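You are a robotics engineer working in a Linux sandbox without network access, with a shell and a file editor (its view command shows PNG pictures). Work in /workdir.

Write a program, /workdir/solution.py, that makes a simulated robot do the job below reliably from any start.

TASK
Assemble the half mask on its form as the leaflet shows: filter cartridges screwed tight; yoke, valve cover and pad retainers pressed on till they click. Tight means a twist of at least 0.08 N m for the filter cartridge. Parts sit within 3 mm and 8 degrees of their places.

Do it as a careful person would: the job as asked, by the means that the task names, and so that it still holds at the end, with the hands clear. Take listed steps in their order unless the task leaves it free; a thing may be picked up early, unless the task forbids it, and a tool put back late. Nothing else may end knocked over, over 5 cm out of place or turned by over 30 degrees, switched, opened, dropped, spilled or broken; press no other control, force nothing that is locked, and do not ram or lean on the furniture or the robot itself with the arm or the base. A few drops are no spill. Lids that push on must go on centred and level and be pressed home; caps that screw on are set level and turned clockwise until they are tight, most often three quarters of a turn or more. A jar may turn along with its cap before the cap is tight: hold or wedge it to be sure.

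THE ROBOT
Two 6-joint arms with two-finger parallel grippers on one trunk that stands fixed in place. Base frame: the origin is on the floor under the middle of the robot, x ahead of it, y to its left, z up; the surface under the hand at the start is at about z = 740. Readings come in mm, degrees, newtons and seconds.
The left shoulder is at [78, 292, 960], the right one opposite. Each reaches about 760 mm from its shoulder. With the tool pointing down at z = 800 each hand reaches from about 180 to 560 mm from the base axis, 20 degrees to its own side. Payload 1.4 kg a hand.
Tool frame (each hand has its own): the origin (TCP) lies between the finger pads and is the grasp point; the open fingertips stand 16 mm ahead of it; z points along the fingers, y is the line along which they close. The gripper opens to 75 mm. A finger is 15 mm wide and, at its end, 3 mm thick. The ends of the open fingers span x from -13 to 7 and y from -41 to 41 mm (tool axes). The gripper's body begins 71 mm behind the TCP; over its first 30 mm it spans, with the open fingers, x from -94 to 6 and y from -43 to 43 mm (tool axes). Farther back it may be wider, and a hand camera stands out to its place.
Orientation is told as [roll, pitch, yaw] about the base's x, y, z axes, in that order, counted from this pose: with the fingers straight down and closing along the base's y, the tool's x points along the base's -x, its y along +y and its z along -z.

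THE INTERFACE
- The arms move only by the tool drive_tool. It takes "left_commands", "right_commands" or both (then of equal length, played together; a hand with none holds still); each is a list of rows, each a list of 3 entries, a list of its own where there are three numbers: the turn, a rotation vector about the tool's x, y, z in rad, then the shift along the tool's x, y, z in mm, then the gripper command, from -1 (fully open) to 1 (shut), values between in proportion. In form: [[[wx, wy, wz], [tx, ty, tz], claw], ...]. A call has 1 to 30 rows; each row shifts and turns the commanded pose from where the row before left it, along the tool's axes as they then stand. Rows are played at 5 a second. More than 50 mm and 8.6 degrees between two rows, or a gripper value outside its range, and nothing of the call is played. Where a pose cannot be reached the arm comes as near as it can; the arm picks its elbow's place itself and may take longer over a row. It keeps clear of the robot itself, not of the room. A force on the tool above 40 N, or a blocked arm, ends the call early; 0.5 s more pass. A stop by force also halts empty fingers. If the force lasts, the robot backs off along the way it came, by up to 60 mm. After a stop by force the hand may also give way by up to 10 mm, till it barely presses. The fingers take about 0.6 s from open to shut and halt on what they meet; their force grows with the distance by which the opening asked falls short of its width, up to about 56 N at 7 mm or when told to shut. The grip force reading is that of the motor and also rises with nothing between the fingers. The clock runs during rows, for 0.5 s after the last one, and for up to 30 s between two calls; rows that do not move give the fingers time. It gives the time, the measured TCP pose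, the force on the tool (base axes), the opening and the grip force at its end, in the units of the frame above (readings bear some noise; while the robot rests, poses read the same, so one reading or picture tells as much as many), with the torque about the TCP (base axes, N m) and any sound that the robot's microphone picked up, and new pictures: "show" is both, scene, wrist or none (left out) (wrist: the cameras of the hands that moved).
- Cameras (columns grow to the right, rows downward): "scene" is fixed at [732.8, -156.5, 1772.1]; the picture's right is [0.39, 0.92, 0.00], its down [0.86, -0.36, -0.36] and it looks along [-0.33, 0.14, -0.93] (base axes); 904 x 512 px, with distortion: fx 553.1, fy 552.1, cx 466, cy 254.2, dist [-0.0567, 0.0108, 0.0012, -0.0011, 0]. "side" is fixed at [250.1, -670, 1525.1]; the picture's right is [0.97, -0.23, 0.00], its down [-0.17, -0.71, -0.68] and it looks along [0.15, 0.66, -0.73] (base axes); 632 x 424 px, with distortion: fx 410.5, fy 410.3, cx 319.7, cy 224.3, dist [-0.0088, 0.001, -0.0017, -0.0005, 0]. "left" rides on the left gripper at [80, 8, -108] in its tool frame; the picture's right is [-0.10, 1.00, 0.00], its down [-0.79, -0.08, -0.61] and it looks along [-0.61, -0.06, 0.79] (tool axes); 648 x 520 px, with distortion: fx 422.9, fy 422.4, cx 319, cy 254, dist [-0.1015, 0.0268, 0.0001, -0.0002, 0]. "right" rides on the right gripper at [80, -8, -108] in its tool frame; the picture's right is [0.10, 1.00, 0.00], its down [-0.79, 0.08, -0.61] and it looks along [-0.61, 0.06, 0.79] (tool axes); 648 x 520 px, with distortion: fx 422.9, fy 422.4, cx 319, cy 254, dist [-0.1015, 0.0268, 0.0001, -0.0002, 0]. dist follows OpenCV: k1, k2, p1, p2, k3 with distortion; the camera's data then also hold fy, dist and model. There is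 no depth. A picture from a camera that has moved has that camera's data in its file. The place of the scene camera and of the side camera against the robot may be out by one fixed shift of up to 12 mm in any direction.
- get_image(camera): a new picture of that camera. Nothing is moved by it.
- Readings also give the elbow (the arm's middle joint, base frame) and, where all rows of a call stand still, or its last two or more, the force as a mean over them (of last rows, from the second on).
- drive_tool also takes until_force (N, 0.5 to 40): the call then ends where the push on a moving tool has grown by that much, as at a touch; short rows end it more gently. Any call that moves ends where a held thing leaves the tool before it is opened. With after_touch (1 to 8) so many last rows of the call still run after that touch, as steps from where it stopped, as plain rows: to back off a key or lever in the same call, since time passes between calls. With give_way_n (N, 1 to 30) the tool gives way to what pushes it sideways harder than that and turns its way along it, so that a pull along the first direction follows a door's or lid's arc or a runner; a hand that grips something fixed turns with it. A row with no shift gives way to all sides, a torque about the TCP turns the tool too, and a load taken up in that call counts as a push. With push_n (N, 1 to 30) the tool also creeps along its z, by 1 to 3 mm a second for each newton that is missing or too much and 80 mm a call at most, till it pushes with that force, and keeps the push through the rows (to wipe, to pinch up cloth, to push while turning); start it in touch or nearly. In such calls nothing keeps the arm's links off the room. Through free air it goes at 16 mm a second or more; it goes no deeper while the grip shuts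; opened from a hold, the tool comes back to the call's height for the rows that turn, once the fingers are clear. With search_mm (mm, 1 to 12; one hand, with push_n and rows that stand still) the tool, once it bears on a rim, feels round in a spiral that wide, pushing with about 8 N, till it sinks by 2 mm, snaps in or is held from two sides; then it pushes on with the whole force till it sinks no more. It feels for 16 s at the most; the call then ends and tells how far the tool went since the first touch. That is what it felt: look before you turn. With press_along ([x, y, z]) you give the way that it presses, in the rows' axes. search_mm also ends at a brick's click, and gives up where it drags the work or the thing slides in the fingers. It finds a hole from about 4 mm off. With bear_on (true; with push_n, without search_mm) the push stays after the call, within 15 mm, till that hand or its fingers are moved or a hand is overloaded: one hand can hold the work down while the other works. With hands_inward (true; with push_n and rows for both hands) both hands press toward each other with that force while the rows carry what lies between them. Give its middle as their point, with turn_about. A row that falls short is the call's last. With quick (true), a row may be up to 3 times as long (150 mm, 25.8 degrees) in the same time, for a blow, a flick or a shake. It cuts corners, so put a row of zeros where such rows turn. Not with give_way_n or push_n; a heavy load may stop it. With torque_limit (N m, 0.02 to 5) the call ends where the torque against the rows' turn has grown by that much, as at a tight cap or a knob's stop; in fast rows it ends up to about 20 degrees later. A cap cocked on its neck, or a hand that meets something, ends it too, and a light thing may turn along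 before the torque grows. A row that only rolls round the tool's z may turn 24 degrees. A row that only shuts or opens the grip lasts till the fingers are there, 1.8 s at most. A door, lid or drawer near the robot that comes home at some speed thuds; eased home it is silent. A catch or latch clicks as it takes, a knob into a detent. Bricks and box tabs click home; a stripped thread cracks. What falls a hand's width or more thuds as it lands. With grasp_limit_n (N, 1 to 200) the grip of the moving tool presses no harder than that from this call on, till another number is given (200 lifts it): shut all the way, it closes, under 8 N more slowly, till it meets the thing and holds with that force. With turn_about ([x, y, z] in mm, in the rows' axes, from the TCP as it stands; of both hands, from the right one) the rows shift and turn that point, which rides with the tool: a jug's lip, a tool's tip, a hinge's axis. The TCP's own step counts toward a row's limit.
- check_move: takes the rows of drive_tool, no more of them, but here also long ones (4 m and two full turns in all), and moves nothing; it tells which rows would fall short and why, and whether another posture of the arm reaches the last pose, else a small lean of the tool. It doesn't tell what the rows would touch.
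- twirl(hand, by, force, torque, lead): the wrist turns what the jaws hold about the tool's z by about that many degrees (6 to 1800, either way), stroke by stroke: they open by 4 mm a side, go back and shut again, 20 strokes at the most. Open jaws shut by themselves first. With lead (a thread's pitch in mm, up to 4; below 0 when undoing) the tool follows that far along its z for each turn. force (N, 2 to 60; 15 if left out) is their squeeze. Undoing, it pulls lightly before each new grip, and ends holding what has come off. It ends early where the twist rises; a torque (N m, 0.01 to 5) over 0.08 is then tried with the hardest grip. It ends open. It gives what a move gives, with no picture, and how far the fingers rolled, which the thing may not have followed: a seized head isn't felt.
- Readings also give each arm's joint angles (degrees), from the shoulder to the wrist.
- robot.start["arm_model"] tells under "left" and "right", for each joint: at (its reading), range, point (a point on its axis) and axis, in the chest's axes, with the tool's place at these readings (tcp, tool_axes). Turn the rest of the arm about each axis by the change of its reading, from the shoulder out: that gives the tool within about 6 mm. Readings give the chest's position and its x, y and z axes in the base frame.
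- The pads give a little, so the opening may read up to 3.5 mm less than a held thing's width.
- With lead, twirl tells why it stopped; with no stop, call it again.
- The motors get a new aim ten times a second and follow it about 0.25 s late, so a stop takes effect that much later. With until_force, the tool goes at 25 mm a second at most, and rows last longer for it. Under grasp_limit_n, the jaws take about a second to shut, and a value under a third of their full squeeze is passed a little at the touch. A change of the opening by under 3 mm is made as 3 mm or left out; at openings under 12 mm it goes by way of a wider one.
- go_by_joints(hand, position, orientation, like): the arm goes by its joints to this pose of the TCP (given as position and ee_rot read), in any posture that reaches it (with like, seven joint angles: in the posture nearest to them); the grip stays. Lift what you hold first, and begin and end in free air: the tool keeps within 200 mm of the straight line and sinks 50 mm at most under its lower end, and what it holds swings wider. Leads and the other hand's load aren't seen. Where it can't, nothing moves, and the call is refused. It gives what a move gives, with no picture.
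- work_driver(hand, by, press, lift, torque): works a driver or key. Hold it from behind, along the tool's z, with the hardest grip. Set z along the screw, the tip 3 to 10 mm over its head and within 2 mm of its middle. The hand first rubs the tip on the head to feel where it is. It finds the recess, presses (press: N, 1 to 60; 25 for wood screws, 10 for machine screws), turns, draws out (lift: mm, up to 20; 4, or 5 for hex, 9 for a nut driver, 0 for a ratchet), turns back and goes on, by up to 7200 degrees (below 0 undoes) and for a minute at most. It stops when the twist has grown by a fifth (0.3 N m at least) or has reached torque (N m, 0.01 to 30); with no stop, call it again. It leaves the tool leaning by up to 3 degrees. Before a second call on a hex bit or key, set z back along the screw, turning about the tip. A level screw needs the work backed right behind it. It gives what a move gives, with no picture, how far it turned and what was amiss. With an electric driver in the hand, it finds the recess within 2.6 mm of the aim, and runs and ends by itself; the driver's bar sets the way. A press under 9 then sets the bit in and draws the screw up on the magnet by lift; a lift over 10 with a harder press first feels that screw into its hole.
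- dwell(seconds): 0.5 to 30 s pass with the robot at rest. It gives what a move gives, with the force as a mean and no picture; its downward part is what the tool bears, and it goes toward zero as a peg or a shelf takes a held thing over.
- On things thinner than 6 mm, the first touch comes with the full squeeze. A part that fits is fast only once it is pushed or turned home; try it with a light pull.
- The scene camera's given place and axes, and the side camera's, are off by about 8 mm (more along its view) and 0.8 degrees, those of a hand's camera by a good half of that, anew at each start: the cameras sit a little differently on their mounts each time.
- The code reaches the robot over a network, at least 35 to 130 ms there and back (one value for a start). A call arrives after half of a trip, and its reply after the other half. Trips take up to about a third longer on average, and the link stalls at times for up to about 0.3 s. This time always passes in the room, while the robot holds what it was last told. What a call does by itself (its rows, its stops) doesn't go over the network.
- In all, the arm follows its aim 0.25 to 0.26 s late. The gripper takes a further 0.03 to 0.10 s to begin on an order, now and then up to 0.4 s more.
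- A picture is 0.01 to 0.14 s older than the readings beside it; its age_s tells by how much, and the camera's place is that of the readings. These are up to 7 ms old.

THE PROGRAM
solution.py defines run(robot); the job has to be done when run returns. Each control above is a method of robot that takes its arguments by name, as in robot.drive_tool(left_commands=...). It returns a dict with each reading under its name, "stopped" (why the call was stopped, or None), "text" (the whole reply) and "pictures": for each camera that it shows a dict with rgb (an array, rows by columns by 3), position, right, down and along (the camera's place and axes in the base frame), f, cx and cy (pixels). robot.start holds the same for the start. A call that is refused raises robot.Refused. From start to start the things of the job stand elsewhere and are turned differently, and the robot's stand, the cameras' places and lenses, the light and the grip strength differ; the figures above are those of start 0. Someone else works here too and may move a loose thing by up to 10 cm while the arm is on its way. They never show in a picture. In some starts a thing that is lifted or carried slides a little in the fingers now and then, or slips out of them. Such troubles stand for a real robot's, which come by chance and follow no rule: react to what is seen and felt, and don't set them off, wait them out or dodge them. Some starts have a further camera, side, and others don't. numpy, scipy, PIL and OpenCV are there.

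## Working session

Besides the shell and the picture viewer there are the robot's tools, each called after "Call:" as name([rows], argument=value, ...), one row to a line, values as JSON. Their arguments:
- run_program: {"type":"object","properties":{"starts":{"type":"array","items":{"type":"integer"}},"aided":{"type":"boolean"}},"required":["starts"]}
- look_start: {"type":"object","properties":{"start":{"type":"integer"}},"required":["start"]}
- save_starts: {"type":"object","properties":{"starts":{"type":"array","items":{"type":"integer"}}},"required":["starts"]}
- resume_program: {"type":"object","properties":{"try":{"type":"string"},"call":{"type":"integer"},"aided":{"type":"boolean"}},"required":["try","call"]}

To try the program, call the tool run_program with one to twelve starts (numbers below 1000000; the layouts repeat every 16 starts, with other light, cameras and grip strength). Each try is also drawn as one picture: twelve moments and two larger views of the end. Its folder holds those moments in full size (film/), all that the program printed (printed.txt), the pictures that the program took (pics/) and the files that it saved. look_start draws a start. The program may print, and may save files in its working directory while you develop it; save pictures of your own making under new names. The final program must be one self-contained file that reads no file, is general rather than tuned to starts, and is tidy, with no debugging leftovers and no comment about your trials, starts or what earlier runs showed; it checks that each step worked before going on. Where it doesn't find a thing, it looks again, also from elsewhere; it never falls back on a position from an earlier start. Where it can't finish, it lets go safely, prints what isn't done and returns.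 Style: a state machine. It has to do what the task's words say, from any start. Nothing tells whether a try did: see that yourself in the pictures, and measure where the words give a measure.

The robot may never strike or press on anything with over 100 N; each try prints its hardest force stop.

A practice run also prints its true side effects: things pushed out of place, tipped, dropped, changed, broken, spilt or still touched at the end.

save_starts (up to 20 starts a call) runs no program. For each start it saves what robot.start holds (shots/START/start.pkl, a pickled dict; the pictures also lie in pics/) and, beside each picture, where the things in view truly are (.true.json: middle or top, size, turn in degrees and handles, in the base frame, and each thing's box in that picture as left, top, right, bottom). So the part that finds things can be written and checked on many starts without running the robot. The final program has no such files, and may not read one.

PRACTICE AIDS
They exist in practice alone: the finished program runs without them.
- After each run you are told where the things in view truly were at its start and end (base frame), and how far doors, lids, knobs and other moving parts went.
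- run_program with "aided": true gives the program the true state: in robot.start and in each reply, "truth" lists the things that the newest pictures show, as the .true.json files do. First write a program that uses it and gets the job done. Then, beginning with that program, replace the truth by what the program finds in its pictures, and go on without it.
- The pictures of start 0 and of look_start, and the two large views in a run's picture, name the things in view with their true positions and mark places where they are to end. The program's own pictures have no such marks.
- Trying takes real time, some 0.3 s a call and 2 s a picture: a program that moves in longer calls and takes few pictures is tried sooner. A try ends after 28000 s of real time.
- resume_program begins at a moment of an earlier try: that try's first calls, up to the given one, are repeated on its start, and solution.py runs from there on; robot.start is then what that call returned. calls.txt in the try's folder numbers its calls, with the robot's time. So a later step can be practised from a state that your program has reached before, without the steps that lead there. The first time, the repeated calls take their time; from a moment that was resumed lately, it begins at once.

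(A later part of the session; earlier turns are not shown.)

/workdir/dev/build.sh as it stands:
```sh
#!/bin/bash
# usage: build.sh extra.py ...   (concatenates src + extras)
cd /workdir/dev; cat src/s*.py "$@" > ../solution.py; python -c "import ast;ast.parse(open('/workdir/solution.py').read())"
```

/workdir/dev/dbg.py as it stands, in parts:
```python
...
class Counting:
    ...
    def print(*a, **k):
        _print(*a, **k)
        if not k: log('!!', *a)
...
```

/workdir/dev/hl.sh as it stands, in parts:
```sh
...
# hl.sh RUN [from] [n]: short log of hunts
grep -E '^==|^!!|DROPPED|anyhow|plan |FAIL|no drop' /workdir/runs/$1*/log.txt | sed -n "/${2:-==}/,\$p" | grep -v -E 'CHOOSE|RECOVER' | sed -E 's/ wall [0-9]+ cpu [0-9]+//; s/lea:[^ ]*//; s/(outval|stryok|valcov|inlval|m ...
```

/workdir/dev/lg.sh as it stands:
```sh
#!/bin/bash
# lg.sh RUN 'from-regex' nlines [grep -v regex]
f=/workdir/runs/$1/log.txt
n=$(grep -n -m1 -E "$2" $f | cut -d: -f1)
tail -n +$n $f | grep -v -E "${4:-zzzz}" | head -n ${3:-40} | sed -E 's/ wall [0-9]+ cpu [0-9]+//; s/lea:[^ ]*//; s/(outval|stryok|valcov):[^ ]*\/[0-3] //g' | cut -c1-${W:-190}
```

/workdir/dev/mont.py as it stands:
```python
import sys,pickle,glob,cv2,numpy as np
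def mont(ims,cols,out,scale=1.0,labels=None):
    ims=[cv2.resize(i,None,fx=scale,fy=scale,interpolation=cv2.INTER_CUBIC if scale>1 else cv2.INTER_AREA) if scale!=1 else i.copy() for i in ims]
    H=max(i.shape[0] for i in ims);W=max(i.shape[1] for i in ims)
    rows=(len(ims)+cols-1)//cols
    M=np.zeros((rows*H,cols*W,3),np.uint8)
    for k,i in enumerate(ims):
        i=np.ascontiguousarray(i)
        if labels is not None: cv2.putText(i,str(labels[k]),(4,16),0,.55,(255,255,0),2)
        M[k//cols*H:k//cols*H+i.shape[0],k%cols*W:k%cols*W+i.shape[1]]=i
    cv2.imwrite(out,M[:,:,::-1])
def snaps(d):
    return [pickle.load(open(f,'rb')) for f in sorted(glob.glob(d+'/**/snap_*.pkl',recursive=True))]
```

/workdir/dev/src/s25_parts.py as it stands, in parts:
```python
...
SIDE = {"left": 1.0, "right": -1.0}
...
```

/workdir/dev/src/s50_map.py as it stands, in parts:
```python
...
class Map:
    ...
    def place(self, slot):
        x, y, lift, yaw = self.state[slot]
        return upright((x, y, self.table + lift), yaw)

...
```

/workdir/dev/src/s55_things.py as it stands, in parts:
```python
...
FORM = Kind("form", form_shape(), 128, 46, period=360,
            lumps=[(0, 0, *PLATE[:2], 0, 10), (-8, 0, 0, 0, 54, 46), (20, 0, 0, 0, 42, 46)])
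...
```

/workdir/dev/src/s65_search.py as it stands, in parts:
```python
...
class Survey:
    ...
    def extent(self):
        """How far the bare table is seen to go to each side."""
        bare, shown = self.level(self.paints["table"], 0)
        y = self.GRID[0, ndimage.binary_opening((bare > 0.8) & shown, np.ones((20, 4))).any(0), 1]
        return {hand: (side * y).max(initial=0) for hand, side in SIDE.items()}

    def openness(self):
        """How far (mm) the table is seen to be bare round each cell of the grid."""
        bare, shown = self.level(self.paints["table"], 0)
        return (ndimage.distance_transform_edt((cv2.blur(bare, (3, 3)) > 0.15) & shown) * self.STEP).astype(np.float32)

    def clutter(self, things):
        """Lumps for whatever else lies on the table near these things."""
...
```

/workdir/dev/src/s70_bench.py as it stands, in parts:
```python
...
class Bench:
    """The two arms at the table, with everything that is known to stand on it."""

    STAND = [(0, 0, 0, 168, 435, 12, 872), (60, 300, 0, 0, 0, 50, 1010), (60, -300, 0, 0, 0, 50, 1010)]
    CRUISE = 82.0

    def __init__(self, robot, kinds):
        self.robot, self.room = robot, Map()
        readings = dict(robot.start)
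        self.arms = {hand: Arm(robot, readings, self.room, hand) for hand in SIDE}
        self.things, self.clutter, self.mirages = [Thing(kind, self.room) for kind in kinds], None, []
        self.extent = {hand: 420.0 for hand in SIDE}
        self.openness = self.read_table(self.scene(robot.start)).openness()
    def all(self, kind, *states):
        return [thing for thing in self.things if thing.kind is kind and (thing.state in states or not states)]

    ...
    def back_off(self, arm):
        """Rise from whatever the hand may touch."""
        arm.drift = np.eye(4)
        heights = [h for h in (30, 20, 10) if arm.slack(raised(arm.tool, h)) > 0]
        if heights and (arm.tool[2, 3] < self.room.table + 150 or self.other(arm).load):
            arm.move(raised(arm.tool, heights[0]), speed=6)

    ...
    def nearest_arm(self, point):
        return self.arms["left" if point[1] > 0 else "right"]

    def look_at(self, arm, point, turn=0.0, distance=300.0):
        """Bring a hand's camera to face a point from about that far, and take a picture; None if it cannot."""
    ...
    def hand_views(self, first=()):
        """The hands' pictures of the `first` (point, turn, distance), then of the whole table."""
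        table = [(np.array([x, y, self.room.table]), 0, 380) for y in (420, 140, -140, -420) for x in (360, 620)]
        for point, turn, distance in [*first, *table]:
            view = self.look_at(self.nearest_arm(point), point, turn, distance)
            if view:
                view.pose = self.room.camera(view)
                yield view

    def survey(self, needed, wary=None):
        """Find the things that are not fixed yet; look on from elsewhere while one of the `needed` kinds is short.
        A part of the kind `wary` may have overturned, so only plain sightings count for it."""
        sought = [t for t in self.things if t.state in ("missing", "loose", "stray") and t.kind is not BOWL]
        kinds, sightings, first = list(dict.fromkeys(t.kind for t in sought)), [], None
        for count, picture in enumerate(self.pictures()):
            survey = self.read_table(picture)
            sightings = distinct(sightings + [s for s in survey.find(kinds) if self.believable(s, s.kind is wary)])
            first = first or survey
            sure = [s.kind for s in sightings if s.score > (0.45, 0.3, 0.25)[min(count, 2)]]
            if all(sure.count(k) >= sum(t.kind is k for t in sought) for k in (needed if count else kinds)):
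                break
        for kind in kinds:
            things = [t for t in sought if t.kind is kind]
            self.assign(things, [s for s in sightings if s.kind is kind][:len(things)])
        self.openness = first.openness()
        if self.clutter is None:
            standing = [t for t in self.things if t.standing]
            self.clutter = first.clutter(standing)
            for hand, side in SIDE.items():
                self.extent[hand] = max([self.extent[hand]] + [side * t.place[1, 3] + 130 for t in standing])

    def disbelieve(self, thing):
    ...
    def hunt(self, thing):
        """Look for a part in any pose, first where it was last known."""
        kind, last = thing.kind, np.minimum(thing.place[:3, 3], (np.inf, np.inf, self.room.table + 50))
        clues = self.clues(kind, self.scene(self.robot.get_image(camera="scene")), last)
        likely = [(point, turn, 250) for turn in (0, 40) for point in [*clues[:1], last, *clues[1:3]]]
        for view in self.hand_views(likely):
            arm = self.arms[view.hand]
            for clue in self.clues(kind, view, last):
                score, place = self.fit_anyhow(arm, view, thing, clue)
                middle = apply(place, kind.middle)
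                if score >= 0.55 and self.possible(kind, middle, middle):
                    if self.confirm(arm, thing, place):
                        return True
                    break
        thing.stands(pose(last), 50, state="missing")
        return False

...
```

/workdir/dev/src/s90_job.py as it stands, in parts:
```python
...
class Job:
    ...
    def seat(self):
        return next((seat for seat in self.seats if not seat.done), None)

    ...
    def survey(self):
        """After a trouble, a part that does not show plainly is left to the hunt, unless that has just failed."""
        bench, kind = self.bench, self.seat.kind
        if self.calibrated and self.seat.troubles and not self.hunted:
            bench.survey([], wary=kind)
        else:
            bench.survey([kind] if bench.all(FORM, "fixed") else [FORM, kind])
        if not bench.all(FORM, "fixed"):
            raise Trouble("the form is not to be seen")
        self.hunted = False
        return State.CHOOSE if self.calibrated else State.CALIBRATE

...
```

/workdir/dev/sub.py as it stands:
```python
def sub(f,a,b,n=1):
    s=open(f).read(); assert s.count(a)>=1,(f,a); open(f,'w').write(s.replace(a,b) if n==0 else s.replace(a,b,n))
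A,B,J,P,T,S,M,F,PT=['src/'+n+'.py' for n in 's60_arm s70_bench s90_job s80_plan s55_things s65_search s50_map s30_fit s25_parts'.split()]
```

```bash
cd /workdir/dev; cat > _e.py <<'EOF'
from sub import *
sub(B, '''    STAND = [(0, 0, 0, 168, 435, 12, 872), (60, 300, 0, 0, 0, 50, 1010), (60, -300, 0, 0, 0, 50, 1010)]
''', '''    STAND = [(0, 0, 0, 168, 435, 12, 872), (-15, 0, 0, 0, 0, 45, 3000),
             (60, 300, 0, 0, 0, 50, 1010), (60, -300, 0, 0, 0, 50, 1010)]
''')
sub(B, '''        kind, last = thing.kind, np.minimum(thing.place[:3, 3], (np.inf, np.inf, self.room.table + 50))
''', '''        kind, last = thing.kind, np.clip(thing.place[:3, 3], (260, -600, 0), (780, 600, self.room.table + 50))
''')
sub(B, '''            view = self.look_at(self.nearest_arm(point), point, turn, distance)
            if view:
''', '''            arm = self.nearest_arm(point)
            try:
                view = self.look_at(arm, point, turn, distance)
            except Trouble as trouble:
                print(f"A look is left out: {trouble}")
                view = self.back_off(arm)
            if view:
''')
sub(J, '''        if self.calibrated and self.seat.troubles and not self.hunted:
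            bench.survey([], wary=kind)
        else:
            bench.survey([kind] if bench.all(FORM, "fixed") else [FORM, kind])
''', '''        if not self.calibrated:
            bench.survey([FORM, kind])
        elif self.seat.troubles and not self.hunted:
            bench.survey([], wary=kind)
        else:
            bench.survey([seat.kind for seat in self.seats if not seat.done])
''')
EOF
python _e.py; rm _e.py; sed -n 1,80p src/s50_map.py; grep -n -B3 -A12 "def hand_views" src/s70_bench.py
```

```text
# ---------------------------------------------------------------- what is known about the room and the arms

class Map:
    """A Kalman filter over the joints' offsets, the table's height, the scene camera's error and the things' places."""

    OFFSETS = {"left": slice(0, 6), "right": slice(6, 12)}
    SCENE = slice(13, 19)
    SAG = np.array([0, 0.12, 0.04, 1.0, 0.8, 0]) / 100
    PLAY = np.array([0.2, 0.14, 0.14, 0.2, 0.2, 0.25])

    def __init__(self):
        self.state = np.r_[np.tile([0, -1.0, 0, -0.2, 0, 0], 2), 740.0, np.zeros(6)]
        self.cover = np.diag(np.r_[np.tile([1.4, 1.2, 1.3, 2.4, 1.6, 2.7], 2), 2.5, np.repeat((0.8 * DEG, 9), 3)] ** 2)
        self.vantages = {}

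    @property
    def table(self):
        return self.state[12]

    def joint_error(self, hand, q):
        """True minus read joint angles: fixed offsets, and the sag under the hand's weight."""
        T, axes, points = chain(hand, q)
        levers = (axes * np.cross(apply(T, (-35, 0, -120)) - points, -Z)).sum(1)
        return self.state[self.OFFSETS[hand]] + self.SAG * levers

    def add(self):
        """Room for one more thing: x, y, height over the table, yaw."""
        self.state, self.cover = np.pad(self.state, (0, 4)), np.pad(self.cover, (0, 4))
        return slice(len(self.state) - 4, len(self.state))

    def put(self, slot, T, doubt):
        self.state[slot] = (*T[:2, 3], T[2, 3] - self.table, yaw_of(T))
        self.cover[slot], self.cover[:, slot] = 0, 0
        self.cover[slot, slot] = np.diag(np.square(doubt))

    def tie_to_scene(self, slot, camera):
        """A place read from the scene camera's picture shares that camera's error."""
        ray = self.place(slot)[:3, 3] - camera[:3, 3]
        slopes = np.eye(len(self.state))
        slopes[slot, self.SCENE][:2] = (np.eye(3) - np.outer(ray, Z) / ray[2])[:2] @ np.c_[-skew(ray), np.eye(3)]
        self.cover = slopes @ self.cover @ slopes.T

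    def loosen(self, slot, doubt):
        self.cover[slot, slot] += np.diag(np.square(doubt))

    def place(self, slot):
        x, y, lift, yaw = self.state[slot]
        return upright((x, y, self.table + lift), yaw)

    def camera(self, view):
        """Where a hand's camera truly was for a picture."""
        return chain(view.hand, view.q + self.joint_error(view.hand, view.q))[0] @ view.tool

    def predict(self, view, slot):
        """A thing's pose in a hand camera's frame, its covariance, and its slopes against the state."""
        tool, axes, points = chain(view.hand, view.q + self.joint_error(view.hand, view.q))
        back, place = inv(tool @ view.tool), self.place(slot)
        R, T = back[:3, :3], back @ place
        H = np.zeros((6, len(self.state)))
        joints = -DEG * np.vstack([R @ axes.T, R @ np.cross(axes, place[:3, 3] - points).T])
        H[:, self.OFFSETS[view.hand]] = joints
        H[3:, 12] = R @ Z
        H[:, slot] = np.block([[np.zeros((3, 3)), DEG * R[:, 2:]], [R, np.zeros((3, 1))]])
        noise = (joints * self.PLAY) @ (joints * self.PLAY).T + spread(T, 0.3, (0.2, 0.2, 0.1), 0.5, 0.15)
        return T, H @ self.cover @ H.T + noise, H

    def learn(self, view, slot, fit):
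        """Take in a fit, unless it is one more of a well known thing from the same place."""
        same_vantage = np.linalg.norm(view.pose[:3, 3] - self.vantages.get(slot.start, 0)) < 30
        if same_vantage and self.cover[slot, slot][0, 0] < 4:
            return
        self.vantages[slot.start] = view.pose[:3, 3]
        T, S, H = self.predict(view, slot)
        gain = self.cover @ H.T @ np.linalg.inv(S)
        self.state += gain @ difference(fit.T, T)
        self.cover -= gain @ (S - fit.covariance) @ gain.T
263-            yield self.scene(self.robot.get_image(camera="scene"))
264-        yield from self.hand_views()
265-
266:    def hand_views(self, first=()):
267-        """The hands' pictures of the `first` (point, turn, distance), then of the whole table."""
268-        table = [(np.array([x, y, self.room.table]), 0, 380) for y in (420, 140, -140, -420) for x in (360, 620)]
269-        for point, turn, distance in [*first, *table]:
270-            arm = self.nearest_arm(point)
271-            try:
272-                view = self.look_at(arm, point, turn, distance)
273-            except Trouble as trouble:
274-                print(f"A look is left out: {trouble}")
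275-                view = self.back_off(arm)
276-            if view:
277-                view.pose = self.room.camera(view)
278-                yield view
```

```bash
cd /workdir/dev; cat > _e.py <<'EOF'
from sub import *
sub(B, '''                print(f"A look is left out: {trouble}")
                view = self.back_off(arm)
''', '''                print(f"A look is left out: {trouble}")
                self.back_off(arm)
                continue
''')
sub(B, '''        self.openness = first.openness()
        if self.clutter is None:
            standing = [t for t in self.things if t.standing]
            self.clutter = first.clutter(standing)
            for hand, side in SIDE.items():
                self.extent[hand] = max([self.extent[hand]] + [side * t.place[1, 3] + 130 for t in standing])
''', '''        self.openness, standing = first.openness(), [t for t in self.things if t.standing]
        if self.clutter is None:
            self.clutter = first.clutter(standing)
        if wary is None:
            for hand, side in SIDE.items():
                self.extent[hand] = max([self.extent[hand]] + [side * t.place[1, 3] + 130 for t in standing])
''')
EOF
python _e.py; rm _e.py; cat > cfg6.py <<'EOF'
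RESUME='/workdir/runs/070_start231/state_628.pkl'
STOP_AFTER = lambda job: job.seat and (job.seats[9].done or job.seat.troubles > 6)
EOF
./build.sh dbg.py cfg6.py; W=150 ./lg.sh 070_start228 'DRAG yoke' 24
```

```text
== c69 t148 DRAG yoke left | masfac:554,-20,783/-90/0 
    v015 see yoke OK s 0.75 n 318 sur 2.0 at [755.5 345.4 739.9] 111.7 drift [ 0.5 -0.2  1.8]
      grip [0] moved [ 0.1  0.7 -1.6]
      jump miss [-17.8  -4.1 -22. ] F [3.2, 2.3, 6.2]
!! DRAG: something is in the hand's way
== c76 t174 RECOVER yoke left | masfac:554,-20,783/-90/0 
      grip [12.] moved [3.  3.9 1.8]
== c78 t178 SURVEY yoke left | masfac:554,-20,783/-90/0 
  things form fix 548,-28 | leafle fix 717,54 | facepi fix 548,-28 | yoke loo 755,345 | outlet loo 524,335 | inlet  loo 359,170 | inlet  loo 668,214 |
== c81 t186 CHOOSE yoke left | masfac:554,-20,783/-90/0
== c81 t186 DRAG yoke left | masfac:554,-20,783/-90/0
    v016 see yoke OK s 0.80 n 180 sur 1.6 at [751.1 348.  740.1] 147.6 drift [ 0.8 -0.3  2.4]
== c85 t199 CHOOSE yoke left | masfac:554,-20,783/-90/0 
  plan yoke [751.06 348.01] 2.1 left tilt 54 w 19.8 loose 0 spot [ 380. -330.]
== c85 t199 FETCH yoke left | masfac:554,-20,783/-90/0 
    v017 see yoke OK s 0.85 n 217 sur 1.6 at [750.5 348.7 740.1] 147.8 drift [ 0.2 -0.2  0.2]
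      settle 1 [-1.4 -1.1 -2.3]
    v018 see yoke OK s 0.69 n 172 sur 0.7 at [750.5 348.7 740.1] 147.8 drift [ 0.4 -0.5  0.8]
      settle 2 [0.7 0.1 1.2]
    v019 see yoke OK s 0.68 n 99 sur 1.3 at [751.2 348.9 740.1] 147.9 drift [ 0.3 -0.3  1.3]
      settle 2 [ 0.2  0.5 -0.8]
    v020 see yoke OK s 0.59 n 99 sur 2.3 at [751.2 348.9 740.1] 147.9 drift [ 1.1 -0.4  3.6]
      jump miss [-2.3  1.4 -6.1] F [-5.4, -2.2, -0.7]
      settle 4 [-0.5  0.   0.3]
```

Call:
resume_program(try="070_start231", call=628, aided=true)

```text
start 231: the program ran to its end; ended at 1474 s after 158 calls; force stops 0; side effects: none; picture: runs/071_start231/film.png
truly, at the start (base frame, mm): mask facepiece middle [614.0, 17.0, 773.0], turned 180.0 degrees; inlet valve middle [453.0, 62.0, 748.0], turned -72.0 degrees; inlet valve middle [404.0, -163.0, 748.0], turned -98.0 degrees; outlet valve middle [460.0, 116.0, 748.0], turned -98.0 degrees; dust pad middle [378.0, -573.0, 745.0], turned 83.0 degrees; dust pad middle [476.0, -323.0, 745.0], turned 143.0 degrees; valve cover middle [387.0, 79.0, 752.0], turned -154.0 degrees; strap yoke middle [710.0, 213.0, 746.0], turned 143.0 degrees; filter cartridge middle [431.0, -15.0, 758.0], turned -99.0 degrees; pad retainer middle [395.0, -411.0, 747.0], turned 106.0 degrees; filter cartridge middle [388.0, -266.0, 758.0], turned 74.0 degrees; pad retainer middle [653.0, -435.0, 747.0], turned 107.0 degrees; yellow wedge middle [493.0, -759.0, 753.0], turned 180.0 degrees
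truly, at the end (base frame, mm): mask facepiece middle [554.0, -170.0, 783.0], turned -91.0 degrees; inlet valve middle [555.0, -211.0, 820.0], turned -108.0 degrees; inlet valve middle [556.0, -131.0, 820.0], turned -93.0 degrees; outlet valve middle [514.0, -170.0, 820.0], turned -128.0 degrees; dust pad middle [378.0, -573.0, 745.0], turned 83.0 degrees; dust pad middle [476.0, -323.0, 745.0], turned 143.0 degrees; valve cover middle [514.0, -170.0, 821.0], turned 169.0 degrees; strap yoke middle [595.0, -171.0, 808.0], turned 89.0 degrees; filter cartridge middle [557.0, -130.0, 826.0], turned 64.0 degrees; pad retainer middle [395.0, -411.0, 747.0], turned 106.0 degrees; filter cartridge middle [556.0, -210.0, 826.0], turned -103.0 degrees; pad retainer middle [653.0, -435.0, 747.0], turned 107.0 degrees; leaflet middle [814.0, -106.0, 873.0], turned -85.0 degrees
FETCH: the dust pad is not where it was
FETCH: something is in the hand's way
FETCH: the dust pad is not where it was
```

```bash
cd /workdir/dev; cat /workdir/runs/071_start231/log.txt | sed -E 's/ wall [0-9]+ cpu [0-9]+//; s/\| masfac.*//; s/things form.*cartri fix 553,-216/things/' | cut -c1-180 | head -120
```

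```text
== c628 t1009 HUNT dust pad right | 
    v000 anyhow [275. 366. 744.] -> 0.62 [269. 369. 746.] lean 111 
    v001 anyhow [248. 323. 744.] -> 0.42 [253. 341. 757.] lean 53 
    v002 anyhow [258. -28. 744.] -> 0.30 [258. -30. 741.] lean 21 
    v002 anyhow [270.  43. 744.] -> 0.35 [255.  53. 755.] lean 62 
    v003 anyhow [275. 187. 744.] -> 0.33 [274. 192. 743.] lean 72 
    v003 anyhow [269. 230. 744.] -> 0.35 [263. 229. 744.] lean 61 
    v004 anyhow [710.  10. 760.] -> 0.72 [738.   8. 780.] lean 105 
    v004 anyhow [ 541. -107.  844.] -> 0.83 [ 542. -114.  852.] lean 20 
    v005 see dust pad OK s 0.78 n 107 sur 2.8 at [ 544.5 -113.2  850.6] -3.3 drift [-0.  0.  0.]
== c655 t1111 CHOOSE dust pad right 
  plan dust pad [ 544.51 -113.19] 8.5 right tilt 31 w 44 stray 10 spot None
== c656 t1117 FETCH dust pad right 
    v006 see dust pad FAIL s 0.14 n 104 sur 1.2 at [ 544.5 -113.2  850.6] -3.3 drift [0. 0. 0.]
!! FETCH: the dust pad is not where it was
== c659 t1125 RECOVER dust pad right 
      grip [75] moved [-0.7  0.3  3.7]
== c660 t1127 SURVEY dust pad right 
  things | dust p loo 473,-330 | retain loo 650,-444 | cartri fix 554,-136 | dust p mis 544,-113 | retain loo 388,-415 | facepi mis 0,0 clutter 0
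== c665 t1140 CHOOSE dust pad right 
== c665 t1140 HUNT dust pad right 
    v007 anyhow [ 245. -161.  744.] -> 0.47 [ 233. -162.  747.] lean 84 
    v007 anyhow [ 254. -219.  744.] -> 0.35 [ 263. -243.  743.] lean 159 
    v007 anyhow [ 398. -198.  744.] -> 0.17 [ 388. -180.  739.] lean 88 
    v007 anyhow [ 328. -112.  744.] -> 0.20 [ 301. -116.  726.] lean 48 
    v008 anyhow [ 581. -125.  850.] -> 0.54 [ 577. -102.  858.] lean 109 
    v008 anyhow [708.  58. 762.] -> 0.85 [703.  74. 772.] lean 75 
    v009 anyhow [ 255. -103.  744.] -> 0.48 [237. -98. 746.] lean 69 
    v009 anyhow [ 203. -164.  744.] -> 0.29 [ 194. -165.  744.] lean 108 
    v010 anyhow [ 525. -222.  850.] -> 0.68 [ 541. -219.  853.] lean 69 
    v011 see dust pad FAIL s 0.52 n 105 sur 2.6 at [ 543.8 -215.9  851.6] -8.9 drift [0. 0. 0.]
    v013 anyhow [710.   8. 758.] -> 0.74 [733.  11. 782.] lean 105 
    v013 anyhow [ 542. -108.  842.] -> 0.76 [ 543. -111.  850.] lean 159 
      grip [75] moved [-0.7 -0.4 -0.4]
    v014 see dust pad OK s 0.72 n 103 sur 2.6 at [ 538.3 -115.3  861.6] -4.8 drift [-0.  0.  0.]
== c695 t1253 CHOOSE dust pad right 
  plan dust pad [ 538.28 -115.32] -32.2 left tilt -124 w 44 stray 171 spot None
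== c695 t1253 FETCH dust pad left 
    v015 see dust pad OK s 0.61 n 91 sur 2.0 at [ 541.3 -117.   855.1] -1.7 drift [-0.  0.  0.]
== c698 t1259 CHOOSE dust pad left 
  plan dust pad [ 541.29 -117.02] -31.7 left tilt -123 w 44 stray 170 spot None
== c698 t1259 FETCH dust pad left 
      grip [67] moved [-0.8 -1.   0.7]
    v016 see dust pad OK s 0.60 n 105 sur 1.2 at [ 545.5 -121.1  856.1] -0.5 drift [-0.  0.  0.]
      settle 1 [-0.  -0.3  1.8]
    v017 see dust pad OK s 0.66 n 77 sur 1.7 at [ 542.5 -120.8  852.9] 25.9 drift [-0. -0.  0.]
      settle 4 [-1.1 -0.9 -3.6]
    v018 see dust pad OK s 0.70 n 66 sur 1.3 at [ 543.3 -118.2  850.4] -2.9 drift [-0.  0.  0.]
      settle 2 [0.5 0.5 0.4]
    v019 see dust pad OK s 0.69 n 38 sur 0.6 at [ 544.1 -119.7  849.6] -8.4 drift [-0.  0.  0.]
      jump miss [-3.1  3.4 -8.7] F [5.3, -2.9, -0.4]
      jump miss [-3.2  3.2 -7.4] F [8.7, -6.0, -0.3]
      jump miss [-3.7  3.  -7.4] F [-8.0, 6.9, -1.7]
      jump miss [-2.8  2.3 -7.2] F [7.8, -4.7, 0.4]
      settle 4 [ 1.1 -0.5  0.8]
    v020 see dust pad OK s 0.60 n 66 sur 0.6 at [ 543.7 -119.5  850.8] -6.7 drift [ 0.  0. -0.]
      jump miss [-18.1  13.8 -42. ] F [-9.7, 7.6, -0.2]
!! FETCH: something is in the hand's way
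== c731 t1290 RECOVER dust pad left 
      grip [75] moved [0.6 0.9 1.4]
== c732 t1293 SURVEY dust pad left 
  things | dust p loo 473,-330 | retain loo 650,-444 | cartri fix 554,-136 | dust p mis 543,-119 | retain loo 388,-415 | facepi mis 0,0 clutter 0
== c738 t1308 CHOOSE dust pad left 
== c738 t1308 HUNT dust pad left 
    v021 anyhow [ 254. -155.  744.] -> 0.43 [ 232. -161.  736.] lean 40 
    v021 anyhow [ 254. -216.  744.] -> 0.33 [ 259. -243.  748.] lean 117 
    v021 anyhow [ 398. -195.  744.] -> 0.22 [ 391. -178.  743.] lean 96 
    v021 anyhow [ 325. -108.  744.] -> 0.24 [ 299. -112.  728.] lean 65 
    v022 anyhow [ 581. -129.  850.] -> 0.80 [ 572. -133.  832.] lean 69 
    v022 anyhow [ 720. -199.  754.] -> 0.79 [ 707. -212.  763.] lean 146 
    v023 see dust pad OK s 0.85 n 70 sur 1.1 at [ 707.7 -220.   769.1] -24.7 drift [-0.  0. -0.]
== c749 t1357 CHOOSE dust pad left 
  plan dust pad [ 707.74 -220.01] -25.5 right tilt -96 w 44 stray 142 spot None
== c749 t1357 FETCH dust pad right 
      grip [67] moved [ 0.7 -0.4  2.1]
    v024 see dust pad FAIL s 0.53 n 76 sur 1.6 at [ 707.7 -220.   769.1] -24.7 drift [0. 0. 0.]
!! FETCH: the dust pad is not where it was
== c752 t1362 RECOVER dust pad right 
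== c754 t1367 SURVEY dust pad right 
  things | dust p loo 473,-330 | retain loo 650,-444 | cartri fix 554,-136 | dust p mis 707,-220 | retain loo 388,-415 | facepi mis 0,0 clutter 0
== c759 t1381 CHOOSE dust pad right 
== c759 t1381 HUNT dust pad right 
    v025 anyhow [714. -67. 762.] -> 0.70 [704. -68. 753.] lean 41 
    v026 anyhow [710.  24. 756.] -> 0.67 [725.   3. 764.] lean 52 
    v026 anyhow [714. -62. 760.] -> 0.80 [694. -36. 786.] lean 130 
      grip [75] moved [ 0.6 -0.4  1. ]
    v027 anyhow [707.  67. 764.] -> 0.82 [716.  83. 767.] lean 97 
    v028 anyhow [710.  13. 760.] -> 0.73 [728.  15. 788.] lean 77 
    v028 anyhow [ 567. -128.  850.] -> 0.92 [ 556. -131.  839.] lean 1 
    v029 anyhow [ 546. -105.  848.] -> 0.00 [ 551. -102.  858.] lean 8 
    v029 anyhow [ 467. -205.  754.] -> 0.87 [ 460. -212.  748.] lean 49 
    v030 see dust pad OK s 0.67 n 42 sur 2.1 at [ 464.4 -191.3  745.9] 6.2 drift [ 0.  0. -0.]
== end c786 t1473 wall 1116 done 8 troubles [0, 2, 2, 0, 0, 0, 0, 0, 7, 0, 0, 0]
```

```bash
cd /workdir/dev; cat src/s30_fit.py; cat vv.py; grep -n -E '^(7[23][0-9]) ' /workdir/runs/071_start231/jumps.txt | tail -6;  cat /workdir/runs/070_start228/jumps.txt | awk '$1>=70 && $1<=77'
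```

```text
# ---------------------------------------------------------------- pictures and model fitting

class Picture:
    """One picture with its camera; `pose` is the camera's given place in the base frame."""

    def __init__(self, data):
        self.rgb = cv2.GaussianBlur(data["rgb"].astype(np.float32), (0, 0), 0.6)
        self.focal = np.array([data["f"], data.get("fy", data["f"])], float)
        self.centre = np.array([data["cx"], data["cy"]], float)
        self.dist = np.array(data.get("dist", np.zeros(5)), float)
        axes = np.array([data["right"], data["down"], data["along"]], float).T
        self.pose = pose(data["position"], nearest_rotation(axes))
        self.size = np.array(self.rgb.shape[1::-1])
        self.blocked = np.zeros(self.rgb.shape[:2], np.uint8)
        self.tool = None

    def project(self, points):
        """Pixels of points in the camera's frame."""
        k1, k2, p1, p2, k3 = self.dist
        x, y = (np.clip(points[..., i] / np.maximum(points[..., 2], 1.0), -3, 3) for i in (0, 1))
        r2 = x * x + y * y
        bend = np.minimum(r2, 1.5)
        radial = 1 + bend * (k1 + bend * (k2 + bend * k3))
        u = x * radial + 2 * p1 * x * y + p2 * (r2 + 2 * x * x)
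        v = y * radial + 2 * p2 * x * y + p1 * (r2 + 2 * y * y)
        return np.stack([u, v], -1) * self.focal + self.centre

    def sample(self, pixels, image=None):
        pixels = pixels.astype(np.float32)
        return cv2.remap(self.rgb if image is None else image, pixels[..., 0], pixels[..., 1],
                         cv2.INTER_LINEAR, borderMode=cv2.BORDER_REPLICATE)

    def mask_hand(self, eye, width):
        """Mark what the hand covers; `eye` is the camera's pose in the tool frame."""
        self.tool, patches = eye, [[(6.5, y, z) for y, z in ((-75, -62), (75, -62), (75, -105), (-75, -105))]]
        for side in (-1, 1):
            corners = finger_corners(width, side)
            patches += [corners[[0, 1, 2, 3, 4, 8]], corners[4:], corners[:8]]
        for corners in patches:
            border = np.concatenate([np.linspace(a, b, 8) for a, b in zip(corners, np.roll(corners, -1, 0))])
            cv2.fillPoly(self.blocked, [np.rint(self.project(apply(inv(eye), border))).astype(np.int32)], 1)
        self.blocked = cv2.dilate(self.blocked, np.ones((7, 7), np.uint8))

    def mask_balls(self, balls):
        """Mark what spheres (x, y, z, radius; base frame) cover."""
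        seen = apply(inv(self.pose), balls[:, :3])
        for (u, v), (x, y, z), radius in zip(self.project(seen), seen, balls[:, 3]):
            if z > radius:
                stretch = np.sqrt(np.linalg.norm((x, y, z)) / z)
                cv2.circle(self.blocked, (int(u), int(v)), int(radius * self.focal[0] / z * stretch), 1, -1)

    def shows(self, points):
        """Which points (camera frame) lie in the picture and are not behind the hand."""
        pixels = self.project(points)
        inside = ((pixels > 3) & (pixels < self.size - 4)).all(-1) & (points[..., 2] > 20)
        u, v = np.moveaxis(np.clip(pixels, 0, self.size - 1).astype(int), -1, 0)
        in_front = self.tool is not None and apply(self.tool, points)[..., 0] > TIP[0] + 3
        return inside & ((self.blocked[v, u] == 0) | in_front)


class Outline:
    """The edge points of a shape at pose T (camera frame) that a picture should show."""

    def __init__(self, picture, shape, T, hiders=(), most=900):
        points, normals, hues, weights = shape.seen_from(inv(T)[:3, 3])
        seen = apply(T, points)
        pixels = picture.project(seen)
        keep = picture.shows(seen)
        for other, place in hiders:
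            back = inv(place)
            keep[keep] = ~other.hides(apply(back, seen[keep]), back[:3, 3], np.arange(1.0, 150, 2.0))
        keep = np.flatnonzero(keep)
        keep = keep[np.linspace(0, len(keep) - 1, min(most, len(keep))).astype(int)]
        self.points, self.pixels, self.hues, self.weights = (v[keep] for v in (points, pixels, hues, weights))
        seen, normals = seen[keep], normals[keep] @ T[:3, :3].T
        along = unit(picture.project(seen + 0.1 * unit(np.cross(normals, seen))) - self.pixels)
        across = along[:, ::-1] * (1, -1)
        self.across = across * np.sign((across * (picture.project(seen + 0.1 * normals) - self.pixels)).sum(1))[:, None]
        self.along = along


def contrast(slope, level, hues):
    """Edge strength (about 0 to 1) from colour slopes across an edge and the local brightness."""
    weights = HUE_WEIGHTS[hues].reshape((len(hues),) + (1,) * (slope.ndim - 2) + (3,))
    plain = 0.5 * np.sqrt((slope ** 2).mean(-1))
    strength = np.where(weights.any(-1), (slope * weights).sum(-1), plain)
    return strength, np.clip(np.tanh(strength / (0.06 * (level + 25))), 0, 1)


def edge_candidates(picture, outline, reach, count=4):
    """For each outline point the best few edges across it: offsets (px) and strengths."""
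    steps = np.arange(-reach - 1, reach + 1.01, 0.5)
    line = outline.pixels[:, None] + outline.across[:, None] * steps[:, None]
    colour = sum(picture.sample(line + outline.along[:, None] * t) for t in (-1.3, 0, 1.3)) / 3
    level = ndimage.uniform_filter1d(colour.mean(-1), 9, axis=1)[:, 1:-1]
    raw, strength = contrast(colour[:, 2:] - colour[:, :-2], level, outline.hues)
    before, here, after = raw[:, :-2], raw[:, 1:-1], raw[:, 2:]
    strength = strength[:, 1:-1] * ((here > before) & (here >= after))
    offsets = steps[2:-2] + 0.25 * (after - before) / np.maximum(2 * here - before - after, 1e-3) * (strength > 0)
    best = np.argsort(-strength * np.exp(-0.5 * (offsets / reach) ** 2), axis=1)[:, :count]
    return np.take_along_axis(offsets, best, 1), np.take_along_axis(strength, best, 1)


def best_shift(picture, outline, reach):
    """The picture shift (px) that lays an outline best on the edges."""
    stride = 2 if reach > 12 else 1
    smooth = cv2.GaussianBlur(picture.rgb, (0, 0), 0.6 * stride)
    slopes = np.dstack([cv2.Sobel(smooth, cv2.CV_32F, *d, scale=1 / 8) for d in ((1, 0), (0, 1))] + [smooth.mean(-1)])
    slopes[picture.blocked > 0, :6] = 0
    grid = np.arange(-reach, reach + 1, stride)
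    shifts = np.stack(np.meshgrid(grid, grid), -1).reshape(-1, 2)
    pick = np.linspace(0, len(outline.pixels) - 1, min(260, len(outline.pixels))).astype(int)
    u, v = np.moveaxis(np.clip(np.rint(outline.pixels[pick, None]).astype(int) + shifts, 0, picture.size - 1), -1, 0)
    local, across = slopes[v, u], outline.across[pick, None, :].astype(np.float32)
    slope = local[..., :3] * across[..., :1] + local[..., 3:6] * across[..., 1:]
    sideways = np.abs(local[..., :3] * across[..., 1:] - local[..., 3:6] * across[..., :1]).mean(-1)
    straight = 1 / (1 + (2 * sideways / (np.abs(slope).mean(-1) + 0.5)) ** 2)
    weights = outline.weights[pick] * np.where(outline.hues[pick] > 0, 1.0, 0.5)
    scores = weights @ (contrast(slope, local[..., 6], outline.hues[pick])[1] * straight) / weights.sum()
    scores *= 1 - 0.1 * (shifts ** 2).sum(1) / reach ** 2
    return shifts[scores.argmax()]


def laid_bare(picture, shape, T, cover, local):
    """How plainly (0 to 1) a shape at T shows the painted edges that a cover at `local` on it would hide."""
    outline = Outline(picture, shape, T)
    hidden = cover.hides(apply(inv(local), outline.points), inv(T @ local)[:3, 3]) & (outline.hues > 0)
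    return edge_candidates(picture, outline, 2)[1].max(1)[hidden].sum() / max(hidden.sum(), 5)


def spread(T, shift=(0, 0, 0), turn=(0, 0, 0), camera_shift=0.0, camera_turn=0.0):
    """Covariance of a pose T (camera frame): its own play (mm, degrees, own axes) and the camera's."""
    own = np.kron(np.eye(2), T[:3, :3]) * np.r_[np.multiply(turn, np.ones(3)) * DEG, np.multiply(shift, np.ones(3))]
    camera = np.block([[np.eye(3) * camera_turn * DEG, np.zeros((3, 3))],
                       [-skew(T[:3, 3]) * camera_turn * DEG, np.eye(3) * camera_shift]])
    return own @ own.T + camera @ camera.T + np.diag([1e-8] * 3 + [1e-4] * 3)


def difference(T, T0):
    return np.r_[rotvec(T[:3, :3] @ T0[:3, :3].T), T[:3, 3] - T0[:3, 3]]


def stepped(T, step):
    return pose(T[:3, 3] + step[3:], rot(step[:3]) @ T[:3, :3])


def pixel_jacobian(picture, T, points):
    seen = apply(T, points)
    flat = np.stack([picture.project(seen + 0.05 * e) - picture.project(seen - 0.05 * e) for e in np.eye(3)], -1) * 10
    return np.concatenate([np.cross((seen - T[:3, 3])[:, None], flat), flat], -1)


class Fit:
    """A shape laid on a picture: pose T in the camera's frame, its covariance, and how well it fits."""

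    def __init__(self, picture, shape, guess, covariance, search=0, hiders=(), start=None, reaches=(7, 4, 3)):
        self.T, self.covariance, self.score, self.count = guess if start is None else start, covariance, 0.0, 0
        prior = np.linalg.inv(covariance)
        if search:
            outline = Outline(picture, shape, self.T, hiders)
            if len(outline.points) < 12:
                return
            shift = best_shift(picture, outline, search)
            J = pixel_jacobian(picture, self.T, outline.points).reshape(-1, 6)
            weight = 2.0 / len(outline.points)
            pull = weight * J.T @ np.tile(shift, len(J) // 2)
            self.T = stepped(self.T, np.linalg.solve(weight * J.T @ J + prior, pull))
        for reach in reaches:
            outline = Outline(picture, shape, self.T, hiders)
            if len(outline.points) < 12:
                self.score = 0.0
                return
            offsets, strengths = edge_candidates(picture, outline, reach)
            J = (pixel_jacobian(picture, self.T, outline.points) * outline.across[..., None]).sum(1)
            error, step = difference(self.T, guess), np.zeros(6)
            for width in np.geomspace(reach * 0.45, max(0.6, reach * 0.2), 7):
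                miss = offsets - (J @ step)[:, None]
                belief = strengths ** 2 * np.exp(-0.5 * (miss / width) ** 2)
                belief /= belief.sum(1, keepdims=True) + 0.06
                weight = outline.weights * belief.sum(1) / (6 * width ** 2)
                pull = outline.weights * (belief * miss).sum(1) / (6 * width ** 2)
                information = (J.T * weight) @ J + prior
                step += np.linalg.solve(information, J.T @ pull - prior @ (error + step))
            self.T = stepped(self.T, step)
        miss = offsets - (J @ step)[:, None]
        hits = (np.minimum(strengths * 2.5, 1) * np.exp(-0.5 * (miss / 0.9) ** 2)).max(1)
        self.score, self.count = float(np.average(hits, weights=outline.weights)), len(hits)
        self.covariance = np.linalg.inv(information)
        self.surprise = float(np.sqrt((error + step) @ prior @ (error + step)))


def best_fit(attempts):
    """The first of the fits that is plainly right, else the best of them all."""
    fits = []
    for fit in attempts:
        if fit.score > 0.82:
            return fit
        fits.append(fit)
    return max(fits, key=lambda fit: fit.score)
import sys,cv2,numpy as np,glob
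from mont import mont
# vv.py run n1 n2 ... [crop x0,y0,x1,y1] [cols]
run=glob.glob('/workdir/runs/%s*'%sys.argv[1])[0]; a=sys.argv[2:]; crop=None; cols=2; sc=None
for x in list(a):
    if ',' in x: crop=list(map(int,x.split(','))); a.remove(x)
    elif x.startswith('c'): cols=int(x[1:]); a.remove(x)
    elif x.startswith('s'): sc=float(x[1:]); a.remove(x)
ims=[cv2.imread(run+'/v%03d.jpg'%int(n))[:,:,::-1] for n in a]
if crop: ims=[i[crop[1]:crop[3],crop[0]:crop[2]] for i in ims]
cols=min(cols,len(ims))
mont(ims,cols,'/tmp/v.png',sc or min(1.0,1400/cols/ims[0].shape[1]),a)
18:725 left 8 539.8 -113.7 856.4 0.92 0.12 3.43 -0.21 -0.09 0.11 39.11 68.95 30.48 41.98 80.43 -13.3 -1
19:726 left 9 539.8 -113.7 861.4 -3.71 3.0 -7.35 -0.44 -0.13 -0.75 39.19 69.02 30.98 42.93 80.48 -13.42 -1
20:727 left 9 539.8 -113.7 856.4 -0.63 1.43 -3.86 -0.44 -0.13 -0.75 39.08 68.13 33.61 40.0 80.33 -13.45 -1
21:728 left 10 539.8 -113.7 861.4 -2.76 2.32 -7.25 -0.29 -0.48 0.22 39.18 68.46 32.27 41.69 80.44 -13.5 -1
22:729 left 10 539.8 -113.7 856.4 1.02 -0.48 0.83 -0.29 -0.48 0.22 39.15 69.14 30.69 41.58 80.44 -13.42 -1
23:731 left 11 539.5 -113.6 862.7 -18.1 13.78 -42.04 0.0 0.0 0.0 39.3 71.23 31.92 45.53 80.61 -13.28 -1
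76 left 0 768.7 378.5 776.4 -17.83 -4.14 -21.99 0.0 0.0 0.0 -9.91 85.21 31.12 13.37 63.62 -47.22 -1
```

```bash
cd /workdir/dev; python vv.py 071_start231 5 14 23 30 0 19 c3 s0.4; sed -n 68,78p /workdir/runs/070_start228/calls.txt | cut -c1-400
```

```text
68 148.6 s get_image
69 149.1 s get_image
70 151.9 s drive_tool
71 158.7 s drive_tool
72 158.8 s get_image
73 165.9 s drive_tool
74 169.9 s drive_tool
75 173.0 s drive_tool
76 173.8 s go_by_joints
77 175.2 s drive_tool
78 178.2 s drive_tool
```

View /tmp/v.png

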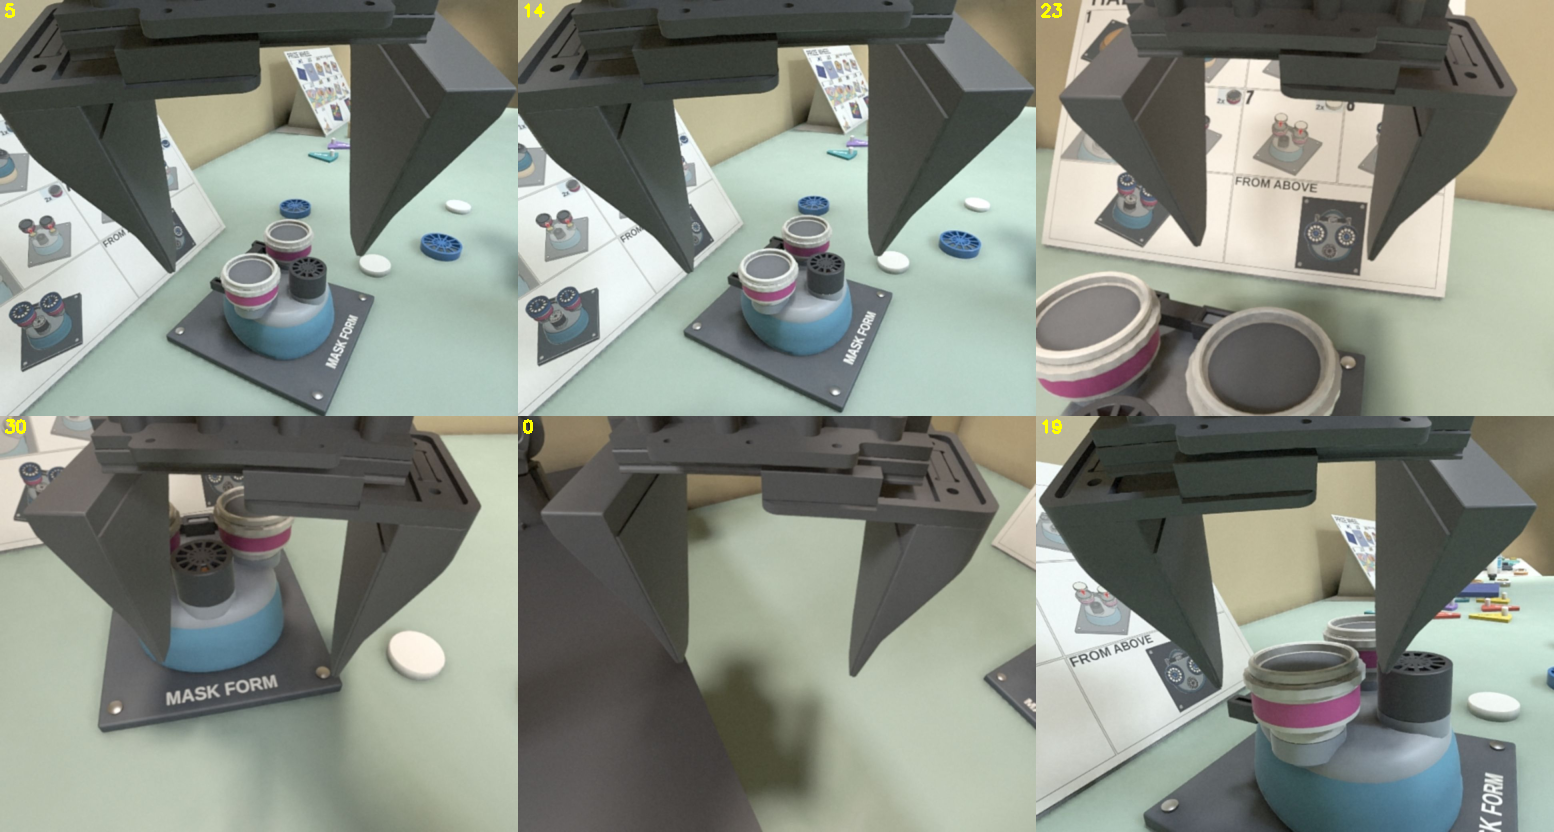

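```bash
cd /workdir/runs; cat /workdir/dev/src/s40_kinematics.py; cat 0[56]*/jumps.txt 070*/jumps.txt | awk 'NF==19{m=sqrt($7^2+$8^2+$9^2); n++; if(m>10) print m, $0} END{print n}' | sort -n | tail -30
```

```text
# ---------------------------------------------------------------- arm geometry

LIMITS = np.array([[-148, 173], [-88, 118], [31, 175], [-88, 88], [2, 178], [-118, 118]], float)
STIFFNESS = np.array([80.0, 80, 80, 10, 10, 10])  # N m / rad
UPPER_ARM, FOREARM, ELBOW_OFFSET, WRIST, HAND, TCP_OFFSET = 264.0, 245.0, 60.0, 73.9, 166.4, 44.0


def waist(hand):
    return np.array([60.0, 300.0 * SIDE[hand], 960.0])


def chain(hand, q):
    """Tool pose at joint angles q (degrees), with each joint's axis and a point on it."""
    s, (a, b, c, d, e, f) = SIDE[hand], np.multiply(q, DEG)
    out, normal = np.array([np.cos(a), -s * np.sin(a), 0]), np.array([s * np.sin(a), np.cos(a), 0])

    def link(angle):
        return out * np.sin(angle) + Z * np.cos(angle)

    shoulder = waist(hand) + 20 * out
    elbow = shoulder + UPPER_ARM * link(b)
    wrist = elbow + FOREARM * link(b + c) + ELBOW_OFFSET * link(b + c - np.pi / 2)
    ahead, back = link(b + c + d), link(b + c + d + np.pi / 2)
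    palm = wrist + WRIST * ahead
    z = ahead * np.sin(e) - s * normal * np.cos(e)
    x = back * np.cos(f) - s * np.cross(z, back) * np.sin(f)
    T = pose(palm + HAND * z + TCP_OFFSET * x, np.c_[x, np.cross(z, x), z])
    axes = np.array([-s * Z, normal, normal, normal, -s * back, -s * z])
    return T, axes, np.array([waist(hand), shoulder, elbow, wrist, palm, palm])


def joints_for(hand, T):
    """Joint angles for tool poses (any leading shape); NaN where the arm is too short."""
    s, x, z = SIDE[hand], T[..., :3, 0], T[..., :3, 2]
    palm = T[..., :3, 3] - TCP_OFFSET * x - HAND * z - waist(hand)
    bearing = np.arctan2(palm[..., 1], palm[..., 0])
    out = np.stack([np.cos(bearing), np.sin(bearing), 0 * bearing], -1)
    tilt = np.arctan2((z * out).sum(-1), -z[..., 2])
    sideways = np.arcsin(np.clip(z[..., 1] * out[..., 0] - z[..., 0] * out[..., 1], -1, 1))
    r, h = np.hypot(palm[..., 0], palm[..., 1]) - WRIST * np.sin(tilt) - 20, palm[..., 2] + WRIST * np.cos(tilt)
    lower = np.hypot(FOREARM, ELBOW_OFFSET)
    cosine = (r * r + h * h - UPPER_ARM ** 2 - lower ** 2) / (2 * UPPER_ARM * lower)
    bend = np.where(cosine < 1, np.arccos(np.clip(cosine, -1, 1)), np.nan)
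    shoulder = np.arctan2(r, h) - np.arctan2(lower * np.sin(bend), UPPER_ARM + lower * np.cos(bend))
    elbow = bend + np.arctan2(ELBOW_OFFSET, FOREARM)
    back = -out * np.cos(tilt)[..., None] - Z * np.sin(tilt)[..., None]
    roll = np.arctan2((np.cross(back, x) * z).sum(-1), (back * x).sum(-1))
    wrist = np.pi - tilt - shoulder - elbow
    return np.stack([-s * bearing, shoulder, elbow, wrist, np.pi / 2 + s * sideways, -s * roll], -1) / DEG


def slack(q):
    """Degrees to the nearest joint limit; negative where a pose is out of reach.
    The elbow's count less, as a straight arm is unsteady."""
    return np.nan_to_num(np.minimum(q - LIMITS[:, 0], LIMITS[:, 1] - q) * (1, 1, 0.65, 1, 1, 1), nan=-99).min(-1)
10.3355 516 right 20 542.3 -173.5 871.7 2.8 0.88 9.91 1.15 -0.22 4.65 14.08 58.78 38.26 71.35 91.31 10.28 0.5
11.3765 191 left 0 585.8 -35.0 830.0 0.44 -0.64 11.35 0.0 0.0 0.0 29.91 62.14 48.4 35.04 67.15 -62.08 -1
11.5961 433 right 7 553.1 -0.6 857.1 2.6 0.96 11.26 0.0 0.0 0.0 26.78 64.44 34.58 56.4 63.74 -45.57 -1
11.8118 105 left 1 638.8 261.1 781.6 4.61 1.83 10.72 0.0 0.0 0.0 0.04 72.96 33.64 48.66 78.78 6.07 -1
12.433 378 right 5 546.4 -94.9 858.0 3.14 1.2 11.97 0.0 0.0 0.0 21.54 62.13 34.94 69.71 73.68 -53.41 -1
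28.6113 76 left 0 768.7 378.5 776.4 -17.83 -4.14 -21.99 0.0 0.0 0.0 -9.91 85.21 31.12 13.37 63.62 -47.22 -1
27017
```

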